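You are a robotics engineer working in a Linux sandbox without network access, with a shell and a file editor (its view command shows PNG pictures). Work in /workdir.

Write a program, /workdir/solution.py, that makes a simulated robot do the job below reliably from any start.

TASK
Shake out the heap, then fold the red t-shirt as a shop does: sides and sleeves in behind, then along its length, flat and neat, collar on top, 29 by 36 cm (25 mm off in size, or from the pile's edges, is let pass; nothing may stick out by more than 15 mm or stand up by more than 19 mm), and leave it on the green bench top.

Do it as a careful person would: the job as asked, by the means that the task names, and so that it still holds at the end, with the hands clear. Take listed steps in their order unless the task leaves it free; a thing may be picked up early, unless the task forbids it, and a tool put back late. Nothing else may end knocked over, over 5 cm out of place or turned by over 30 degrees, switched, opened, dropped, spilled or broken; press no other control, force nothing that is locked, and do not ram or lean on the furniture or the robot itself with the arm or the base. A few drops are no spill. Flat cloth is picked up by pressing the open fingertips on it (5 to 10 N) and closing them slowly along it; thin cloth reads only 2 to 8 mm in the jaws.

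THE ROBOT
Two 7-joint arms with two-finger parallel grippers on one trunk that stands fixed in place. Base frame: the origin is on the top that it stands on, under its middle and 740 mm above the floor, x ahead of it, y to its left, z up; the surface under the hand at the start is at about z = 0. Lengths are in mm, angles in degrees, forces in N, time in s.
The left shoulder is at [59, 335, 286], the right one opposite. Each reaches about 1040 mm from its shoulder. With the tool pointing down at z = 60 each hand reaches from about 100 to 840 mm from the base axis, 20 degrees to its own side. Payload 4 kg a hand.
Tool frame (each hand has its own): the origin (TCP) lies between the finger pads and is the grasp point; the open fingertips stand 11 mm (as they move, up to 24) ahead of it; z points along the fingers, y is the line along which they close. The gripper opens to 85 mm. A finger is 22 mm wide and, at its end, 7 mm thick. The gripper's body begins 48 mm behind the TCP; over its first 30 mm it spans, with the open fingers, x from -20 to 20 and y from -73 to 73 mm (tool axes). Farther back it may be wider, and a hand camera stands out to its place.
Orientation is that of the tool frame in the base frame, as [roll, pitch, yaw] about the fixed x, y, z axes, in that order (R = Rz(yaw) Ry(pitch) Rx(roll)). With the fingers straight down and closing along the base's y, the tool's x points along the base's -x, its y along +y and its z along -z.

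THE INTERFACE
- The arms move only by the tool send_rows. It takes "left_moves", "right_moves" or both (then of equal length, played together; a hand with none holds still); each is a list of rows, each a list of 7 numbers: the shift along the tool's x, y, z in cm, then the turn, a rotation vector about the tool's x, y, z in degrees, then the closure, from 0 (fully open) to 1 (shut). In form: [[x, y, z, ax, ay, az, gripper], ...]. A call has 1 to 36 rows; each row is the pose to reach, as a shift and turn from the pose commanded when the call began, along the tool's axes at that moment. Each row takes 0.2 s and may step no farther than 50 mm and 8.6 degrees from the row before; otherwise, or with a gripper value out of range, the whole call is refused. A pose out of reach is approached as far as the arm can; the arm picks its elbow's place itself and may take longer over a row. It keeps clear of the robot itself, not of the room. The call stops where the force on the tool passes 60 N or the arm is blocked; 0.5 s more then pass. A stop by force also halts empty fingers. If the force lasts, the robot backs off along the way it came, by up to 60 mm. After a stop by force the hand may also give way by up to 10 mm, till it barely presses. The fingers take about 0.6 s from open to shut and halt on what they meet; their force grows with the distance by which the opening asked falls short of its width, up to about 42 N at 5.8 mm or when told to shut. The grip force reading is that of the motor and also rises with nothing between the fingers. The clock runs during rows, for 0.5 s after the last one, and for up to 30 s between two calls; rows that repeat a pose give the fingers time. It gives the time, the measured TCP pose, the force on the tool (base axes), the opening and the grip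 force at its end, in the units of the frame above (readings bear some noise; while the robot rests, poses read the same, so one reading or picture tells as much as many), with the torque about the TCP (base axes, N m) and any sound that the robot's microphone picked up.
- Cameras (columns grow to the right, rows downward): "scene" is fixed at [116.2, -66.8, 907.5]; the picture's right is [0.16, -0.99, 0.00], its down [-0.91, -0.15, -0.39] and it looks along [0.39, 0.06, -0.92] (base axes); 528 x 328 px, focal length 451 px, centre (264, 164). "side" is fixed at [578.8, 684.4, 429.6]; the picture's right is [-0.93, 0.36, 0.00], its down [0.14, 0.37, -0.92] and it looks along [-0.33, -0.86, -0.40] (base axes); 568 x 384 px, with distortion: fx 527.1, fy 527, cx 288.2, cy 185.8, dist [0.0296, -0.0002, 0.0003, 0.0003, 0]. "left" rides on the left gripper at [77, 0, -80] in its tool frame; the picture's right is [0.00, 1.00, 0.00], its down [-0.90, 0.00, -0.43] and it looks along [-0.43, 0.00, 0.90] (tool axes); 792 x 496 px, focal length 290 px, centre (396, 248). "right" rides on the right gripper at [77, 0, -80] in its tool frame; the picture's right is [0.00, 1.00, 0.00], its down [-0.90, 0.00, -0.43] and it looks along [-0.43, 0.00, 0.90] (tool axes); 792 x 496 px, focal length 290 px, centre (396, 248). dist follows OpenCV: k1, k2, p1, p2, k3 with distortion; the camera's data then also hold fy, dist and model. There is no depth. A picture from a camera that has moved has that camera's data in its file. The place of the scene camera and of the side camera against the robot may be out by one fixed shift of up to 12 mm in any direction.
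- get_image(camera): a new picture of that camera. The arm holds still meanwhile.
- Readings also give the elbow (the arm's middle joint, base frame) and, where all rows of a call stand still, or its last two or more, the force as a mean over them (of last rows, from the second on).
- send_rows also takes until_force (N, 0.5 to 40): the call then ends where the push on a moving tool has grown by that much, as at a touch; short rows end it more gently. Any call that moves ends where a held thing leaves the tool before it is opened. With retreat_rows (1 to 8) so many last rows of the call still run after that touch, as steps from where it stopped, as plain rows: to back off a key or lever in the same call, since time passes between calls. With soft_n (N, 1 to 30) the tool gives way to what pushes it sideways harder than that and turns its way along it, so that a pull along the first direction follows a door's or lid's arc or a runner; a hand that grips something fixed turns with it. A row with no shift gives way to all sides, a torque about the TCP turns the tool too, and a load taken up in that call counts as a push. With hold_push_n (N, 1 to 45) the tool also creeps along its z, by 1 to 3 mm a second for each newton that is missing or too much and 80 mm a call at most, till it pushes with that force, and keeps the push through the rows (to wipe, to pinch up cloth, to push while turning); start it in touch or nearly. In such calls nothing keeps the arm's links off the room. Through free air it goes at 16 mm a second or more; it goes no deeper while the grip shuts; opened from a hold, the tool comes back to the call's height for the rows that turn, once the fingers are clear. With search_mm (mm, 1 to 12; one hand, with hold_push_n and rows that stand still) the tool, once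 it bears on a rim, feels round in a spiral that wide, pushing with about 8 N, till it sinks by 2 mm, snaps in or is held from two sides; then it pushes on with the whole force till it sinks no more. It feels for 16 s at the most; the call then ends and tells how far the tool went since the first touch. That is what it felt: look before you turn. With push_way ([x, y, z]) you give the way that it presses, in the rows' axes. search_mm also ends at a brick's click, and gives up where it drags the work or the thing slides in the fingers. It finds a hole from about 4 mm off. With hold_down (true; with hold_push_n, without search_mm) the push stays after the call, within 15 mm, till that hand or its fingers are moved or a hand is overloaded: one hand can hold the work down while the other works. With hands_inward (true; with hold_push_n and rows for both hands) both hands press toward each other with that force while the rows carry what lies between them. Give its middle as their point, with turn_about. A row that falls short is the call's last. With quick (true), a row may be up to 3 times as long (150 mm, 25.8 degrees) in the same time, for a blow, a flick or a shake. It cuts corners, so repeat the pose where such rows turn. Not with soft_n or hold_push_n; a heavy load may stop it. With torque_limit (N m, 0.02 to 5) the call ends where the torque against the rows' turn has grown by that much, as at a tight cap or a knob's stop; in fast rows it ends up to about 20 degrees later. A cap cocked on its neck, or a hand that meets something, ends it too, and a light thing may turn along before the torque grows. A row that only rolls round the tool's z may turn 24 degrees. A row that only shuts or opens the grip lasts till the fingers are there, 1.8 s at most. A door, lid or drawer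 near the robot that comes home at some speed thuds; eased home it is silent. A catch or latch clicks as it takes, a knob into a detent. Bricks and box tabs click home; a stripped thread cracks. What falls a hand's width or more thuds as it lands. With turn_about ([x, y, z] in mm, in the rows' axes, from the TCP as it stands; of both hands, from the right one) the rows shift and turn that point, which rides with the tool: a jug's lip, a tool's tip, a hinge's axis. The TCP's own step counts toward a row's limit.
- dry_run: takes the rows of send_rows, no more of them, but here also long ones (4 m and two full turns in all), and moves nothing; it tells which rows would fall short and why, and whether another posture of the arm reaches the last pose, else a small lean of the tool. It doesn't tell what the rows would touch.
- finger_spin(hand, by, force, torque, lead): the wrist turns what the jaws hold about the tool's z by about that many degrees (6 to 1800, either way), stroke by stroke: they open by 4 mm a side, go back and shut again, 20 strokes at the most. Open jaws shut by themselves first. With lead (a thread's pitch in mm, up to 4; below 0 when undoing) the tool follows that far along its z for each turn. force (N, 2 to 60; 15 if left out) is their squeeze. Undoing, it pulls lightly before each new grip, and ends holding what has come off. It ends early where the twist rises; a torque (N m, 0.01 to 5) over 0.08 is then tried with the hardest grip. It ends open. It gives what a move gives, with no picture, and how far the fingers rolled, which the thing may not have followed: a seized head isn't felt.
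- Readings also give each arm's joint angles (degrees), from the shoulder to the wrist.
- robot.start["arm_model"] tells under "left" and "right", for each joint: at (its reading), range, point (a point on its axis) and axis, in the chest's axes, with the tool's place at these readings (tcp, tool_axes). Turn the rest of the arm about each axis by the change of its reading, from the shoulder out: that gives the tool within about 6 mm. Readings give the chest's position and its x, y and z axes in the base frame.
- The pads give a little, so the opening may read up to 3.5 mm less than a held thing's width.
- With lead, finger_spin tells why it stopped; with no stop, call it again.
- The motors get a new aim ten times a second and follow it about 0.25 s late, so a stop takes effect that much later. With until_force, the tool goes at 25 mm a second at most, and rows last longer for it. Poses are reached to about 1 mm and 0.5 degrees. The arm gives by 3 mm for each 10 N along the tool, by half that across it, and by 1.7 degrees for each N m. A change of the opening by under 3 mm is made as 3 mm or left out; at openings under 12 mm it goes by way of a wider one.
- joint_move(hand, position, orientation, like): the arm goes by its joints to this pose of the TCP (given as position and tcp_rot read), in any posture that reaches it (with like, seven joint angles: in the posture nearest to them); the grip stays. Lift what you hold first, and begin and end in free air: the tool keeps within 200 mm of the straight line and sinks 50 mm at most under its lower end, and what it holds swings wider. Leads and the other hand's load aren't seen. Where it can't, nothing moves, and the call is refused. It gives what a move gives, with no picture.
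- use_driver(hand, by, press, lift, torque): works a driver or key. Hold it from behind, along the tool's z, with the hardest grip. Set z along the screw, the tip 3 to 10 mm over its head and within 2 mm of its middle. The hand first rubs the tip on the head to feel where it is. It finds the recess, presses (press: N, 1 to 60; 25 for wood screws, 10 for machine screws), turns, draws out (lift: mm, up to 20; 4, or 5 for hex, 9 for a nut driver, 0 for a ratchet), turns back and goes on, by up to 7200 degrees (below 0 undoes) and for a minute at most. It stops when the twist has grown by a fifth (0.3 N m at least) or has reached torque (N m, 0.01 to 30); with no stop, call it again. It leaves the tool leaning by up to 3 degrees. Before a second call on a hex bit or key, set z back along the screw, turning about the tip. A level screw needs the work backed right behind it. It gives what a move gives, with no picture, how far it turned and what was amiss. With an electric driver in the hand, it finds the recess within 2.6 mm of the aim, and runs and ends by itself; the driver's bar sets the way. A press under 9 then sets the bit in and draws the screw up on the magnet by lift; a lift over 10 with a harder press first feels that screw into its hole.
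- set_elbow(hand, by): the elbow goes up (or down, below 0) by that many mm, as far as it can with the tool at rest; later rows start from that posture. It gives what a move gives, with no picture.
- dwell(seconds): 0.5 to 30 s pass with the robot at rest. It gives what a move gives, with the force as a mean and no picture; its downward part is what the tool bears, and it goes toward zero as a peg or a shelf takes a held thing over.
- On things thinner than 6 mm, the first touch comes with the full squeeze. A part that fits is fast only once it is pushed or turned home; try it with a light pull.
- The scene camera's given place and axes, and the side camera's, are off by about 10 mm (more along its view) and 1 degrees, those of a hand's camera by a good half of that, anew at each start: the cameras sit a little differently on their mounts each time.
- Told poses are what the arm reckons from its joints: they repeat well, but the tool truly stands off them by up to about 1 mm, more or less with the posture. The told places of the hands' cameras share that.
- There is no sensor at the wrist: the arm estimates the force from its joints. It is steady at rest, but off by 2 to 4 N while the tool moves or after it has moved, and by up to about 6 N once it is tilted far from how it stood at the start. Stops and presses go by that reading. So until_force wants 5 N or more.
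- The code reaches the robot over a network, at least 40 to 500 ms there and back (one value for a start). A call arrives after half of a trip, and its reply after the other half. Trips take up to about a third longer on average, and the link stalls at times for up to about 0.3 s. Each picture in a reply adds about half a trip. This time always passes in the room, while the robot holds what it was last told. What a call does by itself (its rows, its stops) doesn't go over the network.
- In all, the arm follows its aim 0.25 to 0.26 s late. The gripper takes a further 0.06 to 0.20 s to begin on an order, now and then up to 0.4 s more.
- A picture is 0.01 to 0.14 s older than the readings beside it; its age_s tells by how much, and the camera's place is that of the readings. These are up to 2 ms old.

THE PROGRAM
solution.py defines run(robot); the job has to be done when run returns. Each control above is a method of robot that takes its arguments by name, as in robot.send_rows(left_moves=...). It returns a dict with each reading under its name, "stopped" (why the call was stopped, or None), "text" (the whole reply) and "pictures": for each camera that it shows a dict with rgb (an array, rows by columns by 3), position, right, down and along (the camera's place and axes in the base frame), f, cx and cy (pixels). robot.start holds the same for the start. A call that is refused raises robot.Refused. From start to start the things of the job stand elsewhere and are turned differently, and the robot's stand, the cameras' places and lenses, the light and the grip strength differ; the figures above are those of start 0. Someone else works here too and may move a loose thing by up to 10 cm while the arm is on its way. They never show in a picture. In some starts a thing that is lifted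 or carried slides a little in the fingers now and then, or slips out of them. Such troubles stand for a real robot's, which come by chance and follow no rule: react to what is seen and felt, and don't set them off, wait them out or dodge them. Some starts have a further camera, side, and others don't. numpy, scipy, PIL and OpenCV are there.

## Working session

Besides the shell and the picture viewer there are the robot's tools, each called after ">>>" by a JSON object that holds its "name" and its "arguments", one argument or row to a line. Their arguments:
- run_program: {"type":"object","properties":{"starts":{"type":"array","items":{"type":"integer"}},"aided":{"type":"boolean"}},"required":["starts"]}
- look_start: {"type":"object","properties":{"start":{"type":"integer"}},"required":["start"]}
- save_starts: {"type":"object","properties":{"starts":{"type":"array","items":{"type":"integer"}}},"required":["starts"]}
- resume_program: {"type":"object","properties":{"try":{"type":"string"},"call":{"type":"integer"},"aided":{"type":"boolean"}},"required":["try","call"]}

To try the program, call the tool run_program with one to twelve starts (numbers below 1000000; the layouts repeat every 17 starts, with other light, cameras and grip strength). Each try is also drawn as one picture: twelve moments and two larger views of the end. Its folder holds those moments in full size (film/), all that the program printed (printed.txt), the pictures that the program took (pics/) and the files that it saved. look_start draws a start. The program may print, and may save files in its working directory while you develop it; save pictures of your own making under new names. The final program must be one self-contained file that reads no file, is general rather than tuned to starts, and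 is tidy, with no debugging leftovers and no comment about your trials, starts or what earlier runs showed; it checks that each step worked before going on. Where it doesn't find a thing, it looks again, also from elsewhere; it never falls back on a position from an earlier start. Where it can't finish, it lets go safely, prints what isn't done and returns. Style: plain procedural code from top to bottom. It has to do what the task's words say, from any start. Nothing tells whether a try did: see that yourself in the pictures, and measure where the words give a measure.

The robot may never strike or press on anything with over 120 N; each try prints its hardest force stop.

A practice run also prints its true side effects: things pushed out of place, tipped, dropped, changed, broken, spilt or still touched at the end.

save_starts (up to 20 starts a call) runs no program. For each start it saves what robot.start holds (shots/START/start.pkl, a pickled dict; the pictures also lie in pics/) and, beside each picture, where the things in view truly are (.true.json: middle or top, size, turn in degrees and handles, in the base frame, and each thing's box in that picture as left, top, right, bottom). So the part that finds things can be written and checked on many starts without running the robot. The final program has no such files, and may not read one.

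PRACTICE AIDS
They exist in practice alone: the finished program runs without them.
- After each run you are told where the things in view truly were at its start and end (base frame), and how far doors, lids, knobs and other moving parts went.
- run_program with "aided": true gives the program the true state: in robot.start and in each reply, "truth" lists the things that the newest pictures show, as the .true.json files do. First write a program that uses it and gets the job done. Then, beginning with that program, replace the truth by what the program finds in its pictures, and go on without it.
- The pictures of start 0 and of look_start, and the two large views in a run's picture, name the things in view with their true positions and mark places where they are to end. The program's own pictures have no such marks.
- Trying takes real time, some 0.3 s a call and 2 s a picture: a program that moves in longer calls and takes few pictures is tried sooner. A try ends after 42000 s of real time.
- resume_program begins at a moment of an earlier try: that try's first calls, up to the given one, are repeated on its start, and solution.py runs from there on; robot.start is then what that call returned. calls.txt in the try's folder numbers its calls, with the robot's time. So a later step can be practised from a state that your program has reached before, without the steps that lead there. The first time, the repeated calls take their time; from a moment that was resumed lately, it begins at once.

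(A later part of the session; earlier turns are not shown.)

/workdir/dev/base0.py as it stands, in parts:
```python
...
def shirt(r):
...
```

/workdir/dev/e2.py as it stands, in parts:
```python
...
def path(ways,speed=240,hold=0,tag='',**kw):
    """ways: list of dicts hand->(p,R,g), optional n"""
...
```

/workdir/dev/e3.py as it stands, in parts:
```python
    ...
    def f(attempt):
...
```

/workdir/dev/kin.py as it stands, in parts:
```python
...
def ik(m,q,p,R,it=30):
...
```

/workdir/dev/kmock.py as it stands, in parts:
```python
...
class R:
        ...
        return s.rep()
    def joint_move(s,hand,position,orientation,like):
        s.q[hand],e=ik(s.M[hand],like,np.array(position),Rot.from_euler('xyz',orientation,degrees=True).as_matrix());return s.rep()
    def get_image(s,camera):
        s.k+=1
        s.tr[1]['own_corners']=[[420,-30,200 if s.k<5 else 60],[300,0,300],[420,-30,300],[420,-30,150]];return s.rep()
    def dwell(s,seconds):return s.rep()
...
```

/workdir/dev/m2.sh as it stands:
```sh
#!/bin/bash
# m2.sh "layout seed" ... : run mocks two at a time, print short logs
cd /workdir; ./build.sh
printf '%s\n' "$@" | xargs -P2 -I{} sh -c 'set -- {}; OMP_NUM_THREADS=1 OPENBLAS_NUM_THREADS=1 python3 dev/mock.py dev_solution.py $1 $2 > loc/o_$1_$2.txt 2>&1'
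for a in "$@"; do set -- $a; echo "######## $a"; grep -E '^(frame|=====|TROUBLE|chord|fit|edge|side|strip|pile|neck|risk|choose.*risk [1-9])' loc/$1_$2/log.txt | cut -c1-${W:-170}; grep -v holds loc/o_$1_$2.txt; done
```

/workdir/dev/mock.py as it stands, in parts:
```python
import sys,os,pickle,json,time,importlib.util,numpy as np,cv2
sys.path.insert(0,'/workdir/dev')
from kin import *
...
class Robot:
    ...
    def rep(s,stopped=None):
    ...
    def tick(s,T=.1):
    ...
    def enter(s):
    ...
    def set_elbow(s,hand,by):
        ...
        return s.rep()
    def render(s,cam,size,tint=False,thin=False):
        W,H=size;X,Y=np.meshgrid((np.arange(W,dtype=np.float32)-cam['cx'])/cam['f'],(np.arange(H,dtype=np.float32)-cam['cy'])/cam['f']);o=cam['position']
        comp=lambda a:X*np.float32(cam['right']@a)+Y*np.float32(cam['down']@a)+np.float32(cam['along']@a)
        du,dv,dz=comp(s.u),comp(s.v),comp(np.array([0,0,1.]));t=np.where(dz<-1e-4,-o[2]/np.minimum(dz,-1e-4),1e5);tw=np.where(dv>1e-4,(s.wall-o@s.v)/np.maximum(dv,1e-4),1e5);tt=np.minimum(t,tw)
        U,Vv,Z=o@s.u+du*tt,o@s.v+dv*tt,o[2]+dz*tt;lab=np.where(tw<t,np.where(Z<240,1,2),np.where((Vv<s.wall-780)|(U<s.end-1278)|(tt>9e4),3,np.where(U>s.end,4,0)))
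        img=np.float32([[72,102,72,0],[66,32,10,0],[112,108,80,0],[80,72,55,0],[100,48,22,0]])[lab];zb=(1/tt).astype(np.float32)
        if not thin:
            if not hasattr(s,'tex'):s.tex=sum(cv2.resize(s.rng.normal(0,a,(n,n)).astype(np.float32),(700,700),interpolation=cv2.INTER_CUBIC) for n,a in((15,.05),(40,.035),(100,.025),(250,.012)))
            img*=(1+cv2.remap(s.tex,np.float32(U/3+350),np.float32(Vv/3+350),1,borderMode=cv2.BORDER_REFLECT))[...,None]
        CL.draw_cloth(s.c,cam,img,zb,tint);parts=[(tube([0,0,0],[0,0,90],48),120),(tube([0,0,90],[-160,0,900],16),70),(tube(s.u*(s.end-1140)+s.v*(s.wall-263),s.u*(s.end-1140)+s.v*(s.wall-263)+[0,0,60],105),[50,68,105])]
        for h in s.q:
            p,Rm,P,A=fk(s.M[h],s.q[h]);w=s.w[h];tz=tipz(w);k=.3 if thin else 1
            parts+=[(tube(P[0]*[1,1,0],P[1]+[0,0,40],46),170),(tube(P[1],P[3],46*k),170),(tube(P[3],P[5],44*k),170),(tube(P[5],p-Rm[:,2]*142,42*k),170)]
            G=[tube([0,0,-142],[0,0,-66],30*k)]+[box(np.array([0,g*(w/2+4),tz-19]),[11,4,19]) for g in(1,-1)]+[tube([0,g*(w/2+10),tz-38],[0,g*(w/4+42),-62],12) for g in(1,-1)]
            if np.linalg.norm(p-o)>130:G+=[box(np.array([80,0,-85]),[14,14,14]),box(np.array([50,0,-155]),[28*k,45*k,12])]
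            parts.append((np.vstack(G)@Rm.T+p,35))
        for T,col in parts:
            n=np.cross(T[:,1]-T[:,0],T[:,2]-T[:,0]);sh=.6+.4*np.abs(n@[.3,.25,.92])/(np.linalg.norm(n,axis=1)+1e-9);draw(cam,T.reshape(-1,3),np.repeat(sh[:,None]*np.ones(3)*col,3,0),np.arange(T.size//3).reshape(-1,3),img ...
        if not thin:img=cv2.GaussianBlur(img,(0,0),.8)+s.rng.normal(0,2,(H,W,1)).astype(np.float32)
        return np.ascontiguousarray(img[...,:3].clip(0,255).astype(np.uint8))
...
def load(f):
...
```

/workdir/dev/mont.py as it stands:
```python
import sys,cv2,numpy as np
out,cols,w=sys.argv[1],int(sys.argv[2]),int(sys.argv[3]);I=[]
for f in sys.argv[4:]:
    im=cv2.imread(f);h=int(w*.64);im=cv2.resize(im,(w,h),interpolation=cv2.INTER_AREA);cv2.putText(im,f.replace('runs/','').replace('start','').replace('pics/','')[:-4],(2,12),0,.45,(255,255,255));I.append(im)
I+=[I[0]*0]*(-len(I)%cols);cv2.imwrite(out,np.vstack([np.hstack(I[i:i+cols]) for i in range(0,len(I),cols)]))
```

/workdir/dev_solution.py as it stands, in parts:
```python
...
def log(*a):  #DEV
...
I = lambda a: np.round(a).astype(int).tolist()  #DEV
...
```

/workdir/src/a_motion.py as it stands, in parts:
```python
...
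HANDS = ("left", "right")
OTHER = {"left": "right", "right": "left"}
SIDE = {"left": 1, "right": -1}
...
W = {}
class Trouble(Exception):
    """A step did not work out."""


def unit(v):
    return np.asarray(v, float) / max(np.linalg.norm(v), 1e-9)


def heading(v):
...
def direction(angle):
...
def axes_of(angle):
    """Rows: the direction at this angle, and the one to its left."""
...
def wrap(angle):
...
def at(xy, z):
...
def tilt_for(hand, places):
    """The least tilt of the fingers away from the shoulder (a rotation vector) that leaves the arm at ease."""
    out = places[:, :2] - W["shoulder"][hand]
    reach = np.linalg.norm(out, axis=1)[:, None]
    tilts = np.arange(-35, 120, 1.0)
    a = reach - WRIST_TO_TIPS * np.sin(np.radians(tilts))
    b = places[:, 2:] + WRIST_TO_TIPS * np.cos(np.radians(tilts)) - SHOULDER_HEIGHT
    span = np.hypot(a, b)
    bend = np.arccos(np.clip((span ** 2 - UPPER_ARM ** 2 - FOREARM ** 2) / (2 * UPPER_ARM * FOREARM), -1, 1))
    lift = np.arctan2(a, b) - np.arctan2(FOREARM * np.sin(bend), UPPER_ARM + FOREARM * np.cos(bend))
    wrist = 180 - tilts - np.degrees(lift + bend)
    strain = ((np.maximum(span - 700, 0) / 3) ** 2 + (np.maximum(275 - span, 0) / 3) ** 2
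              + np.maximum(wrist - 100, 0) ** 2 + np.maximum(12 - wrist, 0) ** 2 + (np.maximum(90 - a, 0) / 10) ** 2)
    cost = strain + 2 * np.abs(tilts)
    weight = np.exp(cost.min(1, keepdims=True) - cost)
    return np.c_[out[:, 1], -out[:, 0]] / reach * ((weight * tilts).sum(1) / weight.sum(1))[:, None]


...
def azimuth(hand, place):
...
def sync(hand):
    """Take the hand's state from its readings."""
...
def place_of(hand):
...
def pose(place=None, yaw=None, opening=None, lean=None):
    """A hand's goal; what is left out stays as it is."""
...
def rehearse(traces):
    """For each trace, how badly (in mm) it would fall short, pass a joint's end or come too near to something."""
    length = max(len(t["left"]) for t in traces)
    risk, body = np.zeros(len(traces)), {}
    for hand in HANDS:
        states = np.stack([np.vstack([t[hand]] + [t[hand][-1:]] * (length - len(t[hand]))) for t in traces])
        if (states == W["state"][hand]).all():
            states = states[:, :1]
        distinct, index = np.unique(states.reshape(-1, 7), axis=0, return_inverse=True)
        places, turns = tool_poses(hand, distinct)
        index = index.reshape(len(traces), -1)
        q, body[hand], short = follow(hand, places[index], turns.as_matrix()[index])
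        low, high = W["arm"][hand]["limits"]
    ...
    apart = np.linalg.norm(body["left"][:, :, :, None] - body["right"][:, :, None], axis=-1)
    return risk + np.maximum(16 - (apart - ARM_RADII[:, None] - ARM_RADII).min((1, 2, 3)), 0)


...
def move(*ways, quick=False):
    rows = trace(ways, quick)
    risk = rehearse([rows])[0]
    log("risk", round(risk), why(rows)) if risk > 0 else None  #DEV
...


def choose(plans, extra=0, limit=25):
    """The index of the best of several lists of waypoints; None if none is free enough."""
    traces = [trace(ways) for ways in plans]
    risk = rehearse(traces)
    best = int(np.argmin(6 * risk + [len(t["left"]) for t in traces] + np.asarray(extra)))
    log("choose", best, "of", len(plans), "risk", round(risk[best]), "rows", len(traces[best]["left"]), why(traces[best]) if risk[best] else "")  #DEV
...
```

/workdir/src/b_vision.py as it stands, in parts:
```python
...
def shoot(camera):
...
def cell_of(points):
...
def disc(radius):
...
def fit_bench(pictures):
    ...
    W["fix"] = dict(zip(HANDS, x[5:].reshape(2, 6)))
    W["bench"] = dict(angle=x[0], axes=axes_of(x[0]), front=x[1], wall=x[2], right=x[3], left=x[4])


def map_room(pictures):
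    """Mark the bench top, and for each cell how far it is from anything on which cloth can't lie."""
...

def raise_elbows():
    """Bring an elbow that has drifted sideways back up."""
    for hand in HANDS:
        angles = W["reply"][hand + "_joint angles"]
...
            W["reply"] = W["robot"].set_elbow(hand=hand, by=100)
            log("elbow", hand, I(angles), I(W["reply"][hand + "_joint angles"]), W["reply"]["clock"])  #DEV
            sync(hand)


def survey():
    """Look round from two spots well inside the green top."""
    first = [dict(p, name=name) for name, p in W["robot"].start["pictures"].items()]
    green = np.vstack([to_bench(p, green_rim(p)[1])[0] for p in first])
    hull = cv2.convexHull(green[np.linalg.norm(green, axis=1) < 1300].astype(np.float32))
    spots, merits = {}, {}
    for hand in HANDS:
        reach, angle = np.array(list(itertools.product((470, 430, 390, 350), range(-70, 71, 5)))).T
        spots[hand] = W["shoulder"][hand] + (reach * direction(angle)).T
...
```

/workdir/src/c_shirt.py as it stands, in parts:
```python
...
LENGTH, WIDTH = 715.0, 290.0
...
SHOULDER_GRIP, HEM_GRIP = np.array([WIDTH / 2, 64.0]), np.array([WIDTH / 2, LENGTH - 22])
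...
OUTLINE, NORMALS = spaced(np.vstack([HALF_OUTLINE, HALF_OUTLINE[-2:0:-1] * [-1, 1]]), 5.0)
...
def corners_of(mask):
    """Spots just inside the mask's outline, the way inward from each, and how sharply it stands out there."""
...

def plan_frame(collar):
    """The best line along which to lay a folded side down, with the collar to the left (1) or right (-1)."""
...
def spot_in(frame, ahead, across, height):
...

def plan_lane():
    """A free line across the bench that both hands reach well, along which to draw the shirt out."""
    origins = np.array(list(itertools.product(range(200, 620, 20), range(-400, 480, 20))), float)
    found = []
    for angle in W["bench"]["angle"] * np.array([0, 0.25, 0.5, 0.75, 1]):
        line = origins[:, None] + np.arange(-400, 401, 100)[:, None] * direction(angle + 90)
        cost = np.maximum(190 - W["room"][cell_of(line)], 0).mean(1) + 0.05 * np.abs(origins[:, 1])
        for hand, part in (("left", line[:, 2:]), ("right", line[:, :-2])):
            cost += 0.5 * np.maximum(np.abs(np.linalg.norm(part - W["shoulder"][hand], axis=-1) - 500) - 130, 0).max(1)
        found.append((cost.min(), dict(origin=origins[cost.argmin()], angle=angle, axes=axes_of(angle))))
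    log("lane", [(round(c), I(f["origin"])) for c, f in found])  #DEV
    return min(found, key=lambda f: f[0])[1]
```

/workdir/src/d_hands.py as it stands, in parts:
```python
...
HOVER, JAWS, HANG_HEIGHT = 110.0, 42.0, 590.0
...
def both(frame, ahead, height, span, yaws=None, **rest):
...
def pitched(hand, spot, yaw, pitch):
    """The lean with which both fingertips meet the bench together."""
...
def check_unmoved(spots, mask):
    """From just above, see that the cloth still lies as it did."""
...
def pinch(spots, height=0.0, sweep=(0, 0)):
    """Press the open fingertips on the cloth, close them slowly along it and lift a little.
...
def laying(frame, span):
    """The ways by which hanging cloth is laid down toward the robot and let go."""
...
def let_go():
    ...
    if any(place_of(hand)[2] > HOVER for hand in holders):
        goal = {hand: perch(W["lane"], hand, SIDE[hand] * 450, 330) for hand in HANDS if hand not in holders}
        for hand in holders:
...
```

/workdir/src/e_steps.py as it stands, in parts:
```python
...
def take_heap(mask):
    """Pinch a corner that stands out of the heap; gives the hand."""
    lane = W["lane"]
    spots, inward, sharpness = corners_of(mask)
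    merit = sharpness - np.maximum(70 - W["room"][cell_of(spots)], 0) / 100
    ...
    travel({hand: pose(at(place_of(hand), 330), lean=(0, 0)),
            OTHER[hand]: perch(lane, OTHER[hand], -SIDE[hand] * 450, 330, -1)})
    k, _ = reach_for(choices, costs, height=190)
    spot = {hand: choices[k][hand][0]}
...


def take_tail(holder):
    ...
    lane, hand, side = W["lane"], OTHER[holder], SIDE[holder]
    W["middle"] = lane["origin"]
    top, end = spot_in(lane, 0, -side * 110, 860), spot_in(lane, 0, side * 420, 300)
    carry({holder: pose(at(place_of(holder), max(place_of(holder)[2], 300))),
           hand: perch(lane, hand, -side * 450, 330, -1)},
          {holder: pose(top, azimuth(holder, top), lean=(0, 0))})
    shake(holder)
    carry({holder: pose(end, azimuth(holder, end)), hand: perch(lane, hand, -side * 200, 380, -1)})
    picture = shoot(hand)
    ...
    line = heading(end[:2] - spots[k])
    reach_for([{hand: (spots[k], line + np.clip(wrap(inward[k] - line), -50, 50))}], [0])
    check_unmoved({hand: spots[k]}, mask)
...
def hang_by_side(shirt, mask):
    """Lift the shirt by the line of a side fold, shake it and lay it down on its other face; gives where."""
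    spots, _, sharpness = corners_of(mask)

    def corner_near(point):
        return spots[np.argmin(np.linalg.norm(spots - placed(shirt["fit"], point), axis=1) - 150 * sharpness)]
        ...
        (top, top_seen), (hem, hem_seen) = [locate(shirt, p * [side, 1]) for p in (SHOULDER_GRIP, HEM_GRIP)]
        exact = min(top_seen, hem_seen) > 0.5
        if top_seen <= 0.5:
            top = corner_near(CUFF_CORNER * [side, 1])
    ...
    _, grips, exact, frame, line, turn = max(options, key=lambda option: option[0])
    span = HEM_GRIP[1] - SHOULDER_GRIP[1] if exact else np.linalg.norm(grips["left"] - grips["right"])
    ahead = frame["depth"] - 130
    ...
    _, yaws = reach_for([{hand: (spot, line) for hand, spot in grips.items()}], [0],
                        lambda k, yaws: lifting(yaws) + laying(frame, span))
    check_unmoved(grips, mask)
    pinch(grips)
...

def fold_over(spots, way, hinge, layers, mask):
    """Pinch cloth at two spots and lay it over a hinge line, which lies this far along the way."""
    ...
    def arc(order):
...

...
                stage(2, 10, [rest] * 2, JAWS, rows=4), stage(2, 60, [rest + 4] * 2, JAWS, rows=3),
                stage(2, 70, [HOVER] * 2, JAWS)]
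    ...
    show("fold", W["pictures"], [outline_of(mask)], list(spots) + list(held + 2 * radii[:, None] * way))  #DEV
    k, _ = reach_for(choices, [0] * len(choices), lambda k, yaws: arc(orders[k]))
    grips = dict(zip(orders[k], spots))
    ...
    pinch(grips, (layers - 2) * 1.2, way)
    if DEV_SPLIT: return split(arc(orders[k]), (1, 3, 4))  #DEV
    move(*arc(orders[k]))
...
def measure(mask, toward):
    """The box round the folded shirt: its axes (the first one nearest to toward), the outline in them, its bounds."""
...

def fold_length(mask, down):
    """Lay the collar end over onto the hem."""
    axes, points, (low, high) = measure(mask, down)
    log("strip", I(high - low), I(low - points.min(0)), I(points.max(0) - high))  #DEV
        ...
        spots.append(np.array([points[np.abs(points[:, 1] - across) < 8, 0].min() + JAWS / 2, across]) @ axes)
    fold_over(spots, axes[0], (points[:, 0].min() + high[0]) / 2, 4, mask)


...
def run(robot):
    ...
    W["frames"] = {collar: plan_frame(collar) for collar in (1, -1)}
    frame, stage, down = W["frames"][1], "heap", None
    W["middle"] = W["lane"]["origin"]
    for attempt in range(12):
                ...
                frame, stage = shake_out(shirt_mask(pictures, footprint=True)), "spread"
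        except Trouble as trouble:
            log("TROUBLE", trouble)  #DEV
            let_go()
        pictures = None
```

```bash
cd /workdir; grep -A2 -E "^#(shake_out|travel|carry)" loc/6_3/log.txt | grep -E "^    [lr] " | sed -n 18,34p | cut -c1-150; python3 -c "
import pickle;d=pickle.load(open('shots/0/start.pkl','rb'));print(d['arm_model']['left']['range'],d['arm_model']['right']['range'])"; python3 dev/mont.py v/a.png 4 440 loc/0_1/s0[2-7].jpg loc/6_3/s04.jpg loc/9_4/s04.jpg
```

```text
    l [452, 143, 590, 95, 0, 0, 0] F [-0.3, -0.7, -0.3] w 4.3 q [57, 5, 40, 49, -7, 102, -116]
    r [502, -428, 590, -85, 0, 0, 0] F [-1.0, -0.2, 0.7] w 4.3 q [-26, 8, -18, 45, 5, 101, -75]
    l [450, 158, 590, 95, 0, 0, 0] F [-0.7, -0.2, -0.1] w 4.3 q [57, 4, 40, 50, -5, 102, -115]
    r [503, -442, 590, -85, 0, 0, 0] F [-0.6, -0.3, -2.3] w 4.3 q [-27, 9, -18, 45, 5, 101, -73]
    l [449, 173, 590, 95, 0, 0, 0] F [0.2, -0.7, 0.3] w 4.3 q [57, 3, 40, 51, -4, 101, -114]
    r [504, -457, 590, -85, 0, 0, 0] F [-1.9, 0.2, 0.2] w 4.3 q [-28, 10, -17, 44, 5, 101, -71]
    l [448, 188, 590, 95, 0, 0, 0] F [-2.1, -1.0, -0.1] w 4.3 q [57, 2, 40, 52, -3, 101, -113]
    r [506, -472, 590, -85, 0, 0, 0] F [-1.3, -0.6, -1.2] w 4.3 q [-29, 10, -17, 43, 5, 101, -70]
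    l [447, 203, 590, 95, 0, 0, 0] F [1.3, -9.6, -1.0] w 4.3 q [57, 1, 41, 53, -1, 101, -112]
    r [507, -487, 590, -85, 0, 0, 0] F [-0.6, 8.3, -1.0] w 4.3 q [-30, 11, -16, 42, 5, 101, -68]
    l [449, 173, 590, 95, 0, 0, 0] F [0.8, 0.8, -1.2] w 4.3 q [57, 3, 40, 51, -4, 101, -114]
    r [504, -457, 590, -85, 0, 0, 0] F [-0.8, -0.1, -1.1] w 4.3 q [-28, 10, -17, 44, 5, 101, -71]
    l [449, 173, 590, 95, 0, 0, 0] F [0.1, -1.2, -2.2] w 4.3 q [60, 3, 44, 51, -4, 101, -114]
    r [504, -457, 590, -85, 0, 0, 0] F [-0.6, -1.6, 0.0] w 4.3 q [-28, 10, -18, 44, 5, 101, -72]
    l [119, 156, 110, 95, 38, 0, 0] F [0.1, -0.2, -0.1] w 38.0 q [118, 10, 54, 140, -10, 42, -151]
    r [177, -499, 110, -85, 38, 0, 0] F [-0.0, -1.1, 0.4] w 38.0 q [-77, 8, -23, 139, 5, 38, -36]
    l [439, 60, 450, -85, 85, 0, 0] F [0.5, 0.3, -0.9] w 85.0 q [175, -36, 87, 58, 45, 111, 20]
[[-175.0, 175.0], [-126.0, 126.0], [-175.0, 175.0], [2.0, 145.0], [-175.0, 175.0], [-117.0, 117.0], [-175.0, 175.0]] [[-175.0, 175.0], [-126.0, 126.0], [-175.0, 175.0], [2.0, 145.0], [-175.0, 175.0], [-117.0, 117.0], [-175.0, 175.0]]
```

View /workdir/v/a.png

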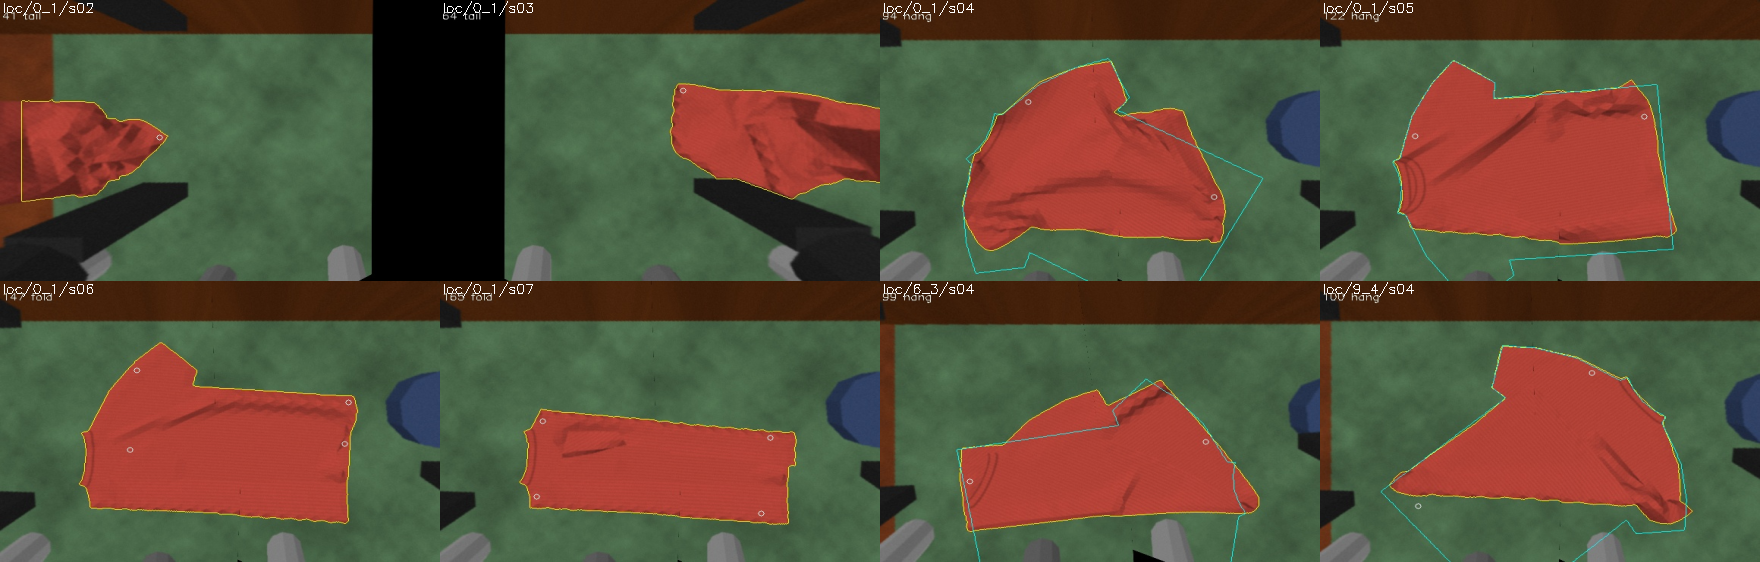

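```bash
cd /workdir && cat > dev/ed.py <<'E'
def sub(p,*pairs):
    p='/workdir/src/'+p;s=open(p).read()
    for a,b in pairs:
        assert a in s,a
        s=s.replace(a,b)
    open(p,'w').write(s)
def fn(p,name,new):
    "replace a whole top-level function"
    import re
    p='/workdir/src/'+p;s=open(p).read();m=re.search(r'^def '+name+r'\(.*?(?=\n\n\n|\n*\Z)',s,re.S|re.M);assert m,name
    open(p,'w').write(s[:m.start()]+new.strip('\n')+s[m.end():])
E
python3 - <<'E'
import sys;sys.path.insert(0,'/workdir/dev')
from ed import *
sub('a_motion.py',
('''    """The least tilt of the fingers away from the shoulder (a rotation vector) that leaves the arm at ease."""''',
'''    """The least tilt of the fingers (a rotation vector) that leaves the arm at ease and the wrist off the wall."""'''),
('''    return np.c_[out[:, 1], -out[:, 0]] / reach * ((weight * tilts).sum(1) / weight.sum(1))[:, None]
''','''    tilt = np.c_[out[:, 1], -out[:, 0]] / reach * ((weight * tilts).sum(1) / weight.sum(1))[:, None]
    if "bench" in W:
        back, left = W["bench"]["axes"]
        need = np.clip((places[:, :2] @ back - W["bench"]["wall"] + 130) / 3, -90, 32)
        tilt -= np.maximum(need + tilt @ left, 0)[:, None] * left
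    return tilt
'''),
('''    """For each trace, how badly (in mm) it would fall short, pass a joint's end or come too near to something."""''',
'''    """For each trace, how badly (in mm) it would fall short, pass a joint's end or come too near to something,
    and how far the elbows would have drifted sideways by its end."""'''),
("risk, body = np.zeros(len(traces)), {}","risk, drift, body = np.zeros(len(traces)), np.zeros(len(traces)), {}"),
('''.max(1)
    apart =''','''.max(1)
        drift += np.abs(q[:, -1, 2])
    apart ='''),
(".min((1, 2, 3)), 0)\n",".min((1, 2, 3)), 0), drift\n"),
("rehearse([rows])[0]","rehearse([rows])[0][0]"),
("    risk = rehearse(traces)\n    best = int(np.argmin(6 * risk + [","    risk, drift = rehearse(traces)\n    best = int(np.argmin(6 * risk + 0.15 * drift + ["))
fn('b_vision.py','raise_elbows','''
def raise_elbows():
    """Bring an elbow that has drifted sideways back up."""
    for hand in HANDS:
        angles = W["reply"][hand + "_joint angles"]
        if angles[1] < 5 or abs(angles[2]) > 75:
            out = azimuth(hand, place_of(hand))
            W["reply"] = W["robot"].joint_move(
                hand=hand, position=W["reply"][hand + "_position"], orientation=W["reply"][hand + "_tcp_rot"],
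                like=[-out, 18, 0, 58, 0, 98, float(wrap(out - W["state"][hand][3]))])
            log("joint_move", hand, I(angles), I(W["reply"][hand + "_joint angles"]), W["reply"]["clock"])  #DEV
            angles = W["reply"][hand + "_joint angles"]
            sync(hand)
        if abs(angles[2]) > 20 and angles[1] > 11:
            W["reply"] = W["robot"].set_elbow(hand=hand, by=100)
            log("elbow", hand, I(angles), I(W["reply"][hand + "_joint angles"]), W["reply"]["clock"])  #DEV
            sync(hand)
''')
sub('b_vision.py',('''    W["bench"] = dict(angle=x[0], axes=axes_of(x[0]), front=x[1], wall=x[2], right=x[3], left=x[4])
''','''    W["bench"] = dict(angle=x[0], axes=axes_of(x[0]), front=x[1], wall=x[2], right=x[3], left=x[4])
    for hand in HANDS:
        sync(hand)
'''))
fn('c_shirt.py','plan_frame','''
def spread(origins, angle, points):
    """Points (ahead, across) laid out from each of several origins."""
    return origins[:, None] + np.asarray(points, float) @ axes_of(angle)


def room_at(origins, angle, points):
    return W["room"][cell_of(spread(origins, angle, points))]


def reach_to(origins, angle, points, side):
    return np.linalg.norm(spread(origins, angle, points) - W["shoulder"][HANDS[(1 - side) // 2]], axis=-1)


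def wall_gaps(origins, angle, points):
    back, left = np.moveaxis(spread(origins, angle, points) @ W["bench"]["axes"].T, -1, 0)
    return np.minimum(W["bench"]["wall"] - back, left - W["bench"]["right"] - 40)


def excess(values):
    return np.maximum(values, 0).max(1)


def last_fold_cost(origins, angle, collar):
    """How hard the last fold would be, with the middle of the strip's near edge at each origin."""
    cost = 2 * excess(reach_to(origins, angle, [(30, collar * 300)], -collar) - 700)
    across = reach_to(origins, angle, [(260, -collar * 370)], collar)
    cost += excess(across - 940) + 0.04 * excess(across - 780)
    cost += excess(reach_to(origins, angle, [(260, collar * 300)], collar) - 740)
    for side in (1, -1):
        ends = reach_to(origins, angle, [(30, 300), (30, -300)], side)
        cost += 2 * excess(190 - ends) + 0.2 * excess(230 - ends)
    cost += excess(125 - np.linalg.norm(spread(origins, angle, [(30, a) for a in range(-300, 301, 50)]), axis=-1))
    cost += excess(60 - wall_gaps(origins, angle, [(260, collar * 320), (260, -collar * 370)]))
    pile = [(b, -collar * a) for b in (0, 145, 290) for a in (0, 180, 360)]
    return cost + 3 * excess(25 - room_at(origins, angle, pile)) + 100 * ~W["top"][cell_of(spread(origins, angle, pile))].all(1)


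def plan_frame(collar):
    """The best line along which to lay a folded side down, with the collar to the left (1) or right (-1)."""
    best = None
    shape = np.c_[np.maximum(OUTLINE[::8, 0] + WIDTH / 2, 0),
                  collar * ((SHOULDER_GRIP[1] + HEM_GRIP[1]) / 2 - OUTLINE[::8, 1])]
    body = shape[:, 0] < WIDTH + 110
    origins = np.array(list(itertools.product(range(90, 420, 8), range(-400, 480, 12))), float)
    origins = origins[W["room"][cell_of(origins)] > 15]
    depths = np.arange(300, 591, 10)
    for angle in W["bench"]["angle"] + np.arange(-60, 61, 5):
        if abs(angle) > 50:
            continue
        lack = 12 - room_at(origins, angle, shape)
        cost = 3 * excess(lack[:, body]) + 0.4 * excess(lack[:, ~body])
        cost += 0.1 * excess(70 - room_at(origins, angle, list(itertools.product((100, 200, 300), (-360, 360)))))
        cost += 20 * excess(-room_at(origins, angle, list(itertools.product(range(60, 340, 60), range(-300, 301, 60)))))
        free = np.ones((len(origins), len(depths)), bool)
        for a in (-320, 0, 200):
            free &= room_at(origins, angle, [(b, collar * a) for b in depths]) > 10
        for a in (-320, 320):
            free &= wall_gaps(origins, angle, [(b, a) for b in depths]) > 40
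        depth = depths[0] + 10 * np.maximum(np.cumprod(free, axis=1).sum(1) - 1, 0)
        cost += 0.15 * (depths[-1] - depth) + 0.6 * np.maximum(470 - depth, 0)
        for side in (1, -1):
            cost += excess(reach_to(origins, angle, [(400, side * 310)], side) - 720)
            cost += 2 * excess(185 - reach_to(origins, angle, [(15, side * 315)], side))
        cost += excess(190 - np.linalg.norm(spread(origins, angle, [(15, 315), (15, -315)]), axis=-1))
        cost += excess(25 - room_at(origins, angle, [(0, a) for a in range(-330, 331, 30)]))
        cost += np.minimum(last_fold_cost(origins, angle, collar), 25) + 0.6 * abs(angle) ** 0.7
        k = cost.argmin()
        if best is None or cost[k] < best["cost"]:
            best = dict(cost=cost[k], origin=origins[k], angle=angle, axes=axes_of(angle), depth=depth[k], collar=collar)
    log("frame", collar, {k: I(best[k]) for k in ("cost", "origin", "angle", "depth")})  #DEV
    return best
''')
fn('c_shirt.py','plan_lane','''
def plan_lane():
    """A free line across the bench that both hands reach well, along which to draw the shirt out."""
    origins = np.array(list(itertools.product(range(200, 620, 20), range(-400, 480, 20))), float)
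    line, found = np.array([(0, a) for a in range(-420, 421, 105)]), []
    for angle in W["bench"]["angle"] * np.array([0, 0.25, 0.5, 0.75, 1]):
        cost = np.maximum(190 - room_at(origins, angle, line), 0).mean(1) + 0.05 * np.abs(origins[:, 1])
        cost += 2 * excess(110 - wall_gaps(origins, angle, line))
        for side in (1, -1):
            cost += 0.5 * excess(np.abs(reach_to(origins, angle, side * line[2:], side) - 500) - 130)
        found.append((cost.min(), dict(origin=origins[cost.argmin()], angle=angle, axes=axes_of(angle))))
    log("lane", [(round(c), I(f["origin"])) for c, f in found])  #DEV
    return min(found, key=lambda f: f[0])[1]
''')
fn('d_hands.py','travel','''
def travel(*goals):
    """Take the hands to the best of several goals: together, turning last, or one after the other."""
    plans = []
    for goal in goals:
        plans += [[goal], [{hand: pose(goal[hand][:3], lean=(0, 0)) for hand in HANDS}, goal]]
        plans += [[{hand: goal[hand]}, goal] for hand in HANDS]
    move(*plans[choose(plans) or 0])
''')
fn('d_hands.py','perch','''
def perch(frame, hand, ahead, across, height, view):
    """A pose near this one, off the walls and with the arm at ease, looking to its own side (1) or the other (-1)."""
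    shifts = np.array(list(itertools.product(range(-200, 201, 10), repeat=2)), float)
    origin, angle, points = frame["origin"][None], frame["angle"], shifts + [ahead, across]
    spots = spread(origin, angle, points)[0]
    cost = np.abs(shifts) @ [0.5, 1.5] + np.maximum(np.abs(reach_to(origin, angle, points, SIDE[hand])[0] - 530) - 70, 0)
    cost += 5 * np.maximum(np.maximum(120 - wall_gaps(origin, angle, points)[0], spots @ W["bench"]["axes"][1] - W["bench"]["left"] - 60), 0)
    return pose(at(spots[cost.argmin()], height), angle - SIDE[hand] * view * 90, 85, (0, 0))


def park(hand):
    return perch(W["lane"], hand, 0, SIDE[hand] * 450, 360, -1)
''')
fn('d_hands.py','look','''
def look(frame):
    """Pictures from both hands, high over the bench."""
    W["middle"] = spot_in(frame, 260, 0, 0)[:2]  #DEV
    travel(*[{hand: perch(frame, hand, 240, SIDE[hand] * 210, 450, view) for hand, view in zip(HANDS, views)}
             for views in itertools.product((1, -1), repeat=2)])
    raise_elbows()
    return [shoot(hand) for hand in HANDS]
''')
fn('d_hands.py','reach_for','''
def reach_for(choices, costs, then=lambda choice, yaws: [], height=HOVER, any_way=False, limit=25):
    """Bring open hands over one of several sets of grips (by hand: a spot, and the line of the pleat to be pinched).

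    The wrists are turned so that the ways given by then(choice, yaws) can follow; with any_way, the pleat may lie
    crosswise if need be. Gives the choice and the yaws.
    """
    wider = ((0, 180, 90, 270), (0,)) if any_way else ((0, 180), (0, 12, -12))
    for (turns, pitches), leaders, allowed in ((((0, 180), (0,)), (None,), 6), (wider, (None,) + HANDS, limit)):
        plans, notes, extra = [], [], []
        for k, grips in enumerate(choices):
            for flips in itertools.product(turns, repeat=len(grips)):
                yaws = {hand: azimuth(hand, spot) + wrap(line + flip - azimuth(hand, spot))
                        for (hand, (spot, line)), flip in zip(grips.items(), flips)}
                rest = [{hand: pose(at(grips[hand][0], 0)) for hand in grips}] + then(k, yaws)
                for leans, leader in itertools.product(itertools.product(pitches, repeat=len(grips)), leaders):
                    if leader is None or len(grips) == 2:
                        over = {hand: pose(at(spot, height), yaws[hand], JAWS, pitched(hand, spot, yaws[hand], pitch))
                                for (hand, (spot, _)), pitch in zip(grips.items(), leans)}
                        ways = [{leader: over[leader]}, over] if leader else [over]
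                        plans.append(ways + rest)
                        notes.append((k, yaws, ways))
                        extra.append(costs[k] + np.abs(leans).sum() / 3 + np.mod(flips, 180).sum() / 6)
        best = choose(plans, extra, allowed)
        if best is not None:
            move(*notes[best][2])
            return notes[best][:2]
    raise OutOfReach("the arms can't do it from here")
''')
sub('a_motion.py',('''    """A step did not work out."""
''','''    """A step did not work out."""


class OutOfReach(Trouble):
    """A step can't be done where the shirt lies."""
'''))
sub('d_hands.py',('perch(W["lane"], hand, SIDE[hand] * 450, 330) for','park(hand) for'))
sub('e_steps.py',
("perch(lane, OTHER[hand], -SIDE[hand] * 450, 330, -1)","park(OTHER[hand])"),
('''gives the hand."""
    lane = W["lane"]
''','''gives the hand."""
'''),
("height=190)","height=190, any_way=True)"),
("hand: perch(lane, hand, -side * 450, 330, -1)}","hand: park(hand)}"),
("perch(lane, hand, -side * 200, 380, -1)","perch(lane, hand, 0, -side * 170, 380, -1)"),
('''    W["middle"] = lane["origin"]
    top''','''    W["middle"] = lane["origin"]  #DEV
    top'''),
("-50, 50))}], [0])","-50, 50))}], [0], any_way=True)"),
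('''        exact = min(top_seen, hem_seen) > 0.5
''','''        top_seen, hem_seen = top_seen * inner[cell_of(top)], hem_seen * inner[cell_of(hem)]
        exact = min(top_seen, hem_seen) > 0.5 and shirt["share"] > 0.75
'''),
('''    spots, _, sharpness = corners_of(mask)
''','''    spots, _, sharpness = corners_of(mask)
    inner = cv2.erode(mask, disc(8))
'''),
('''span = HEM_GRIP[1] - SHOULDER_GRIP[1] if exact else np.linalg.norm(grips["left"] - grips["right"])''','''span = np.linalg.norm(grips["left"] - grips["right"])'''),
('''+ laying(frame, span))
    check''','''+ laying(frame, span), any_way=not exact)
    check'''),
("def fold_over(spots, way, hinge, layers, mask):","def fold_over(spots, way, hinge, layers, mask, limit=25):"),
("lambda k, yaws: arc(orders[k]))","lambda k, yaws: arc(orders[k]), limit=limit)"),
('''        return [stage(1, 0, 0.9 * radii, speed=200), stage(2, -25, [rest + 18] * 2, speed=160), stage(2, 0, [rest] * 2, rows=2),
''','''        return [stage(1, 0, 0.92 * radii, speed=200), stage(1.52, 0, 0.6 * radii + rest / 2, speed=180),
                stage(2, -22, [rest + 20] * 2, speed=160), stage(2, 0, [rest] * 2, rows=2),
'''),("(1, 3, 4))","(1, 4, 5))"),
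("def fold_length(mask, down):","def fold_length(mask, down, limit):"),
('''high[0]) / 2, 4, mask)
''','''high[0]) / 2, 4, mask, limit)


def shift_strip(mask, down):
    """Draw the strip by its far edge to where the arms can fold it; gives that place."""
    axes, _, (low, high) = measure(mask, down)
    collar = -int(np.sign(axes[0, 1]))
    angle = heading(collar * axes[1])
    origin = (low + high) / 2 @ axes - (high - low)[1] / 2 * direction(angle)
    shifts = np.array([(b, a) for b in range(30, 271, 10) for a in range(-200, 201, 10) if abs(a) <= b], float)
    origins, found = origin + shifts @ axes_of(angle), []
    for turn in range(-20, 21, 4):
        cost = last_fold_cost(origins, angle + turn, collar) + 0.02 * np.linalg.norm(shifts, axis=1) + 0.2 * abs(turn)
        cost += 3 * excess(20 - room_at(origins, angle + turn, list(itertools.product((0, 145, 300), range(-360, 361, 90)))))
        cost += 100 * (shifts[:, 0] < 8 * abs(turn))
        found.append((cost.min(), dict(origin=origins[cost.argmin()], angle=angle + turn, axes=axes_of(angle + turn))))
    frame = min(found, key=lambda f: f[0])[1]
    log("shift", I(origin), round(angle), "to", I(frame["origin"]), round(frame["angle"]), round(min(f[0] for f in found)))  #DEV
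    edge = (high - low)[1]
    grips = {hand: origin + np.array([edge - JAWS / 2, SIDE[hand] * 250]) @ axes_of(angle) for hand in HANDS}

    def drawing(yaws):
        yaws = {hand: yaws[hand] + frame["angle"] - angle for hand in HANDS}
        return [dict(both(frame, edge - JAWS, 12, 500, yaws), speed=120),
                dict(both(frame, edge - JAWS + 10, 10, 500, opening=JAWS), rows=4),
                dict(both(frame, edge + 5, 14, 500), rows=3), both(frame, edge + 5, HOVER, 500, lean=(0, 0))]

    _, yaws = reach_for([{hand: (spot, angle + 90) for hand, spot in grips.items()}], [0], lambda k, yaws: drawing(yaws))
    check_unmoved(grips, mask)
    pinch(grips, 1.0, -direction(angle))
    move(*drawing(yaws))
    return frame
'''),
('''                fold_length(mask, down)
                stage = "pile"
''','''                try:
                    fold_length(mask, down, 25 if shifted else 12)
                    stage = "pile"
                except OutOfReach:
                    frame, shifted = shift_strip(mask, down), True
                    down = direction(frame["angle"] + 90) * np.sign(direction(frame["angle"] + 90) @ down)
'''),
('''frame, stage, down = W["frames"][1], "heap", None
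    W["middle"] = W["lane"]["origin"]''','''frame, stage, down, shifted, troubles = W["frames"][1], "heap", None, False, 0
    W["middle"] = W["lane"]["origin"]  #DEV'''),
('''        except Trouble as trouble:
            log("TROUBLE", trouble)  #DEV
''','''            troubles = 0
        except Trouble as trouble:
            log("TROUBLE", trouble)  #DEV
            troubles += 1
            if troubles > 2: break  #DEV
            if troubles > 1 or isinstance(trouble, OutOfReach):
                stage = "heap"
'''))
s=open('/workdir/dev/mock.py').read()
s=s.replace("    def render(s,","""    def joint_move(s,hand,position,orientation,like):
        s.enter();s.q[hand],e=ik(s.M[hand],np.array(like,float),np.array(position),Rot.from_euler('xyz',orientation,degrees=True).as_matrix(),60);s.lastsp=None
        for j in range(50):s.tick()
        return s.rep()
    def render(s,""")
open('/workdir/dev/mock.py','w').write(s)
E
sed -i 's/| cut -c1-${W:-170};/| grep -v ^neck | cut -c1-${W:-150} | head -${N:-32};/; s/(frame|/(frame|shift|joint_move|/; s/|risk|choose.\*risk \[1-9\])/|risk [0-9][0-9]|choose.*risk [1-9][0-9])/' dev/m2.sh; dev/m2.sh "0 1" "6 3" "9 4" "12 5"
```

```text
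######## 0 1
frame 1 {'cost': 24, 'origin': [170, -172], 'angle': 5, 'depth': 500}
frame -1 {'cost': 31, 'origin': [146, -172], 'angle': 0, 'depth': 550}
===== heap 17.8
chord 359 True
TROUBLE the held thing left the tool
===== heap 58.2
chord 482 True
chord 487 True
===== spread 130.4
fit [138, 506, 109] matched 1315 of 1315 edge 1434
side 1 1.0 0.0 turn -159
side -1 1.0 0.0 turn 40
49.2 right TORN
clock 146 awake 105 compute 5.0 real 90
Traceback (most recent call last):
  File "/workdir/dev/mock.py", line 181, in <module>
    try:m.run(r)
        ~~~~~^^^
  File "/workdir/dev_solution.py", line 1163, in run
    frame, stage = hang_by_side(shirt, mask), "hung"
                   ~~~~~~~~~~~~^^^^^^^^^^^^^
  File "/workdir/dev_solution.py", line 1017, in hang_by_side
    move(*laying(frame, span))
    ~~~~^^^^^^^^^^^^^^^^^^^^^^
  File "/workdir/dev_solution.py", line 288, in move
    play(rows, **({"quick": True} if quick else {}))
    ~~~~^^^^^^^^^^^^^^^^^^^^^^^^^^^^^^^^^^^^^^^^^^^^
  File "/workdir/dev_solution.py", line 266, in play
    reply = W["reply"] = W["robot"].send_rows(**call, **options)
                         ~~~~~~~~~~~~~~~~~~~~^^^^^^^^^^^^^^^^^^^
  File "/workdir/dev/mock.py", line 109, in send_rows
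    if n>36 or len(m)!=n or dp>5*k or da>8.6*k or m[:,6].min()<0 or m[:,6].max()>1:raise s.Refused(f'row too long {dp} {da}')
                                                                                   ^^^^^^^^^^^^^^^^^^^^^^^^^^^^^^^^^^^^^^^^^^
Robot.Refused: row too long 4.43441219766291 8.96933723099844
######## 6 3
frame 1 {'cost': 33, 'origin': [170, -160], 'angle': 0, 'depth': 470}
frame -1 {'cost': 39, 'origin': [138, -196], 'angle': 0, 'depth': 500}
===== heap 20.3
chord 382 True
chord 496 True
===== spread 98.3
fit [309, -125, -481] matched 870 of 1185 edge 1140
side 1 0.0 0.92 turn 43
side -1 0.0 0.0 turn -158
choose 3 of 4 risk 19 rows 61 right short 19 row 12 at [191, -493, 37, -133, 42, -7, -8] q [-66, 21, -15, 145, 19, 15, -100]; right joint 4 0 row 9 at
choose 39 of 48 risk 11 rows 61 right room 3 row 33 at [638, -426, 520, 0, 42, 0, 0]
risk 11 left room 13 row 27 at [148, 26, 8, -90, 38, 0, 0]; right room 4 row 3 at [638, -418, 520, 0, 0, 0, 0]
===== hung 123.4
fit [47, 460, -386] matched 820 of 1225 edge 1296
edge [-249, 266] bow 151 share 0.67
side 1 0.72 0.0 turn -62
side -1 0.8 0.0 turn 152
choose 1 of 4 risk 75 rows 63 left room -61 row 13 at [45, 18, 0, -28, 42, 0, 0]
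choose 6 of 48 risk 69 rows 63 left room -55 row 13 at [45, 18, 0, -118, 42, 0, 0]
TROUBLE the arms can't do it from here
===== heap 127.5
chord 488 True
chord 441 True
===== spread 203.6
fit [345, 112, -503] matched 1230 of 1230 edge 1344
side 1 1.0 0.94 turn 15
side -1 0.0 0.0 turn -173
===== hung 228.2
fit [0, 273, -577] matched 1065 of 1445 edge 1512
edge [6, -1] bow 15 share 0.74
side 1 1.0 0.53 turn 0
side -1 0.0 0.0 turn -180
clock 249 awake 194 compute 9.2 real 211
######## 9 4
frame 1 {'cost': 24, 'origin': [170, -172], 'angle': 5, 'depth': 500}
frame -1 {'cost': 31, 'origin': [138, -196], 'angle': 0, 'depth': 550}
===== heap 19.9
risk 22 arms -6 row/balls [5, 14, 10] at [500, 450, 360, 90, 85, 0, 0] [290, 334, 300, -72, 0, 0, 0]
chord 469 True
chord 458 True
chord 517 True
clock 116 awake 85 compute 3.6 real 80
Traceback (most recent call last):
  File "/workdir/dev/mock.py", line 181, in <module>
    try:m.run(r)
        ~~~~~^^^
  File "/workdir/dev_solution.py", line 1167, in run
    frame, stage = shake_out(shirt_mask(pictures, footprint=True)), "spread"
                   ~~~~~~~~~^^^^^^^^^^^^^^^^^^^^^^^^^^^^^^^^^^^^^^
  File "/workdir/dev_solution.py", line 961, in shake_out
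    move(*laying(frame, span))
    ~~~~^^^^^^^^^^^^^^^^^^^^^^
  File "/workdir/dev_solution.py", line 288, in move
    play(rows, **({"quick": True} if quick else {}))
    ~~~~^^^^^^^^^^^^^^^^^^^^^^^^^^^^^^^^^^^^^^^^^^^^
  File "/workdir/dev_solution.py", line 266, in play
    reply = W["reply"] = W["robot"].send_rows(**call, **options)
                         ~~~~~~~~~~~~~~~~~~~~^^^^^^^^^^^^^^^^^^^
  File "/workdir/dev/mock.py", line 109, in send_rows
    if n>36 or len(m)!=n or dp>5*k or da>8.6*k or m[:,6].min()<0 or m[:,6].max()>1:raise s.Refused(f'row too long {dp} {da}')
                                                                                   ^^^^^^^^^^^^^^^^^^^^^^^^^^^^^^^^^^^^^^^^^^
Robot.Refused: row too long 4.404694304896896 8.994830950282509
######## 12 5
frame 1 {'cost': 31, 'origin': [138, 428], 'angle': 0, 'depth': 550}
frame -1 {'cost': 31, 'origin': [170, 164], 'angle': 0, 'depth': 520}
===== heap 20.3
choose 0 of 2 risk 656 rows 40 right short 435 row 37 at [448, 596, 73, 182, 42, -55, -2] q [88, 81, -66, 2, 76, 75, 175]; right joint 6 0 row 8 at [4
choose 2 of 4 risk 97 rows 18 right short 74 row 17 at [448, 596, 0, -88, 42, -1, 25] q [59, 91, 2, 2, -37, 50, -133]; right joint 4 0 row 6 at [433, 
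TROUBLE the arms can't do it from here
===== heap 53.7
chord 443 True
chord 477 True
===== spread 127.1
fit [288, -211, -34] matched 750 of 995 edge 1254
side 1 0.0 1.0 turn 62
side -1 0.0 0.39 turn -98
===== hung 153.1
fit [272, -45, 163] matched 1015 of 1470 edge 1848
edge [525, -1398] bow 358 share 0.69
side 1 0.0 0.7 turn 82
side -1 0.0 0.7 turn -86
choose 0 of 4 risk 12 rows 64 left room 13 row 14 at [652, 54, 0, 8, 42, 2, 0]; right room 3 row 14 at [126, -16, 0, 8, 42, 0, 0]
choose 0 of 48 risk 12 rows 64 left room 13 row 14 at [652, 54, 0, 8, 42, 2, 0]; right room 3 row 14 at [126, -16, 0, 8, 42, 0, 0]
risk 12 left room 13 row 2 at [652, 54, 10, 8, 42, 2, 0]; right room 3 row 3 at [126, -16, 0, 8, 42, 0, 0]
===== hung 180.0
fit [185, 244, 585] matched 930 of 1390 edge 1530
edge [47, -48] bow 70 share 0.67
side 1 0.0 0.0 turn -179
side -1 1.0 0.94 turn -2
===== hung 203.8
fit [178, 285, 805] matched 925 of 1465 edge 1620
edge [-7, 2] bow 28 share 0.63
side 1 0.0 0.0 turn 176
side -1 1.0 0.72 turn -4
===== hung 228.3
clock 247 awake 177 compute 9.5 real 190
```

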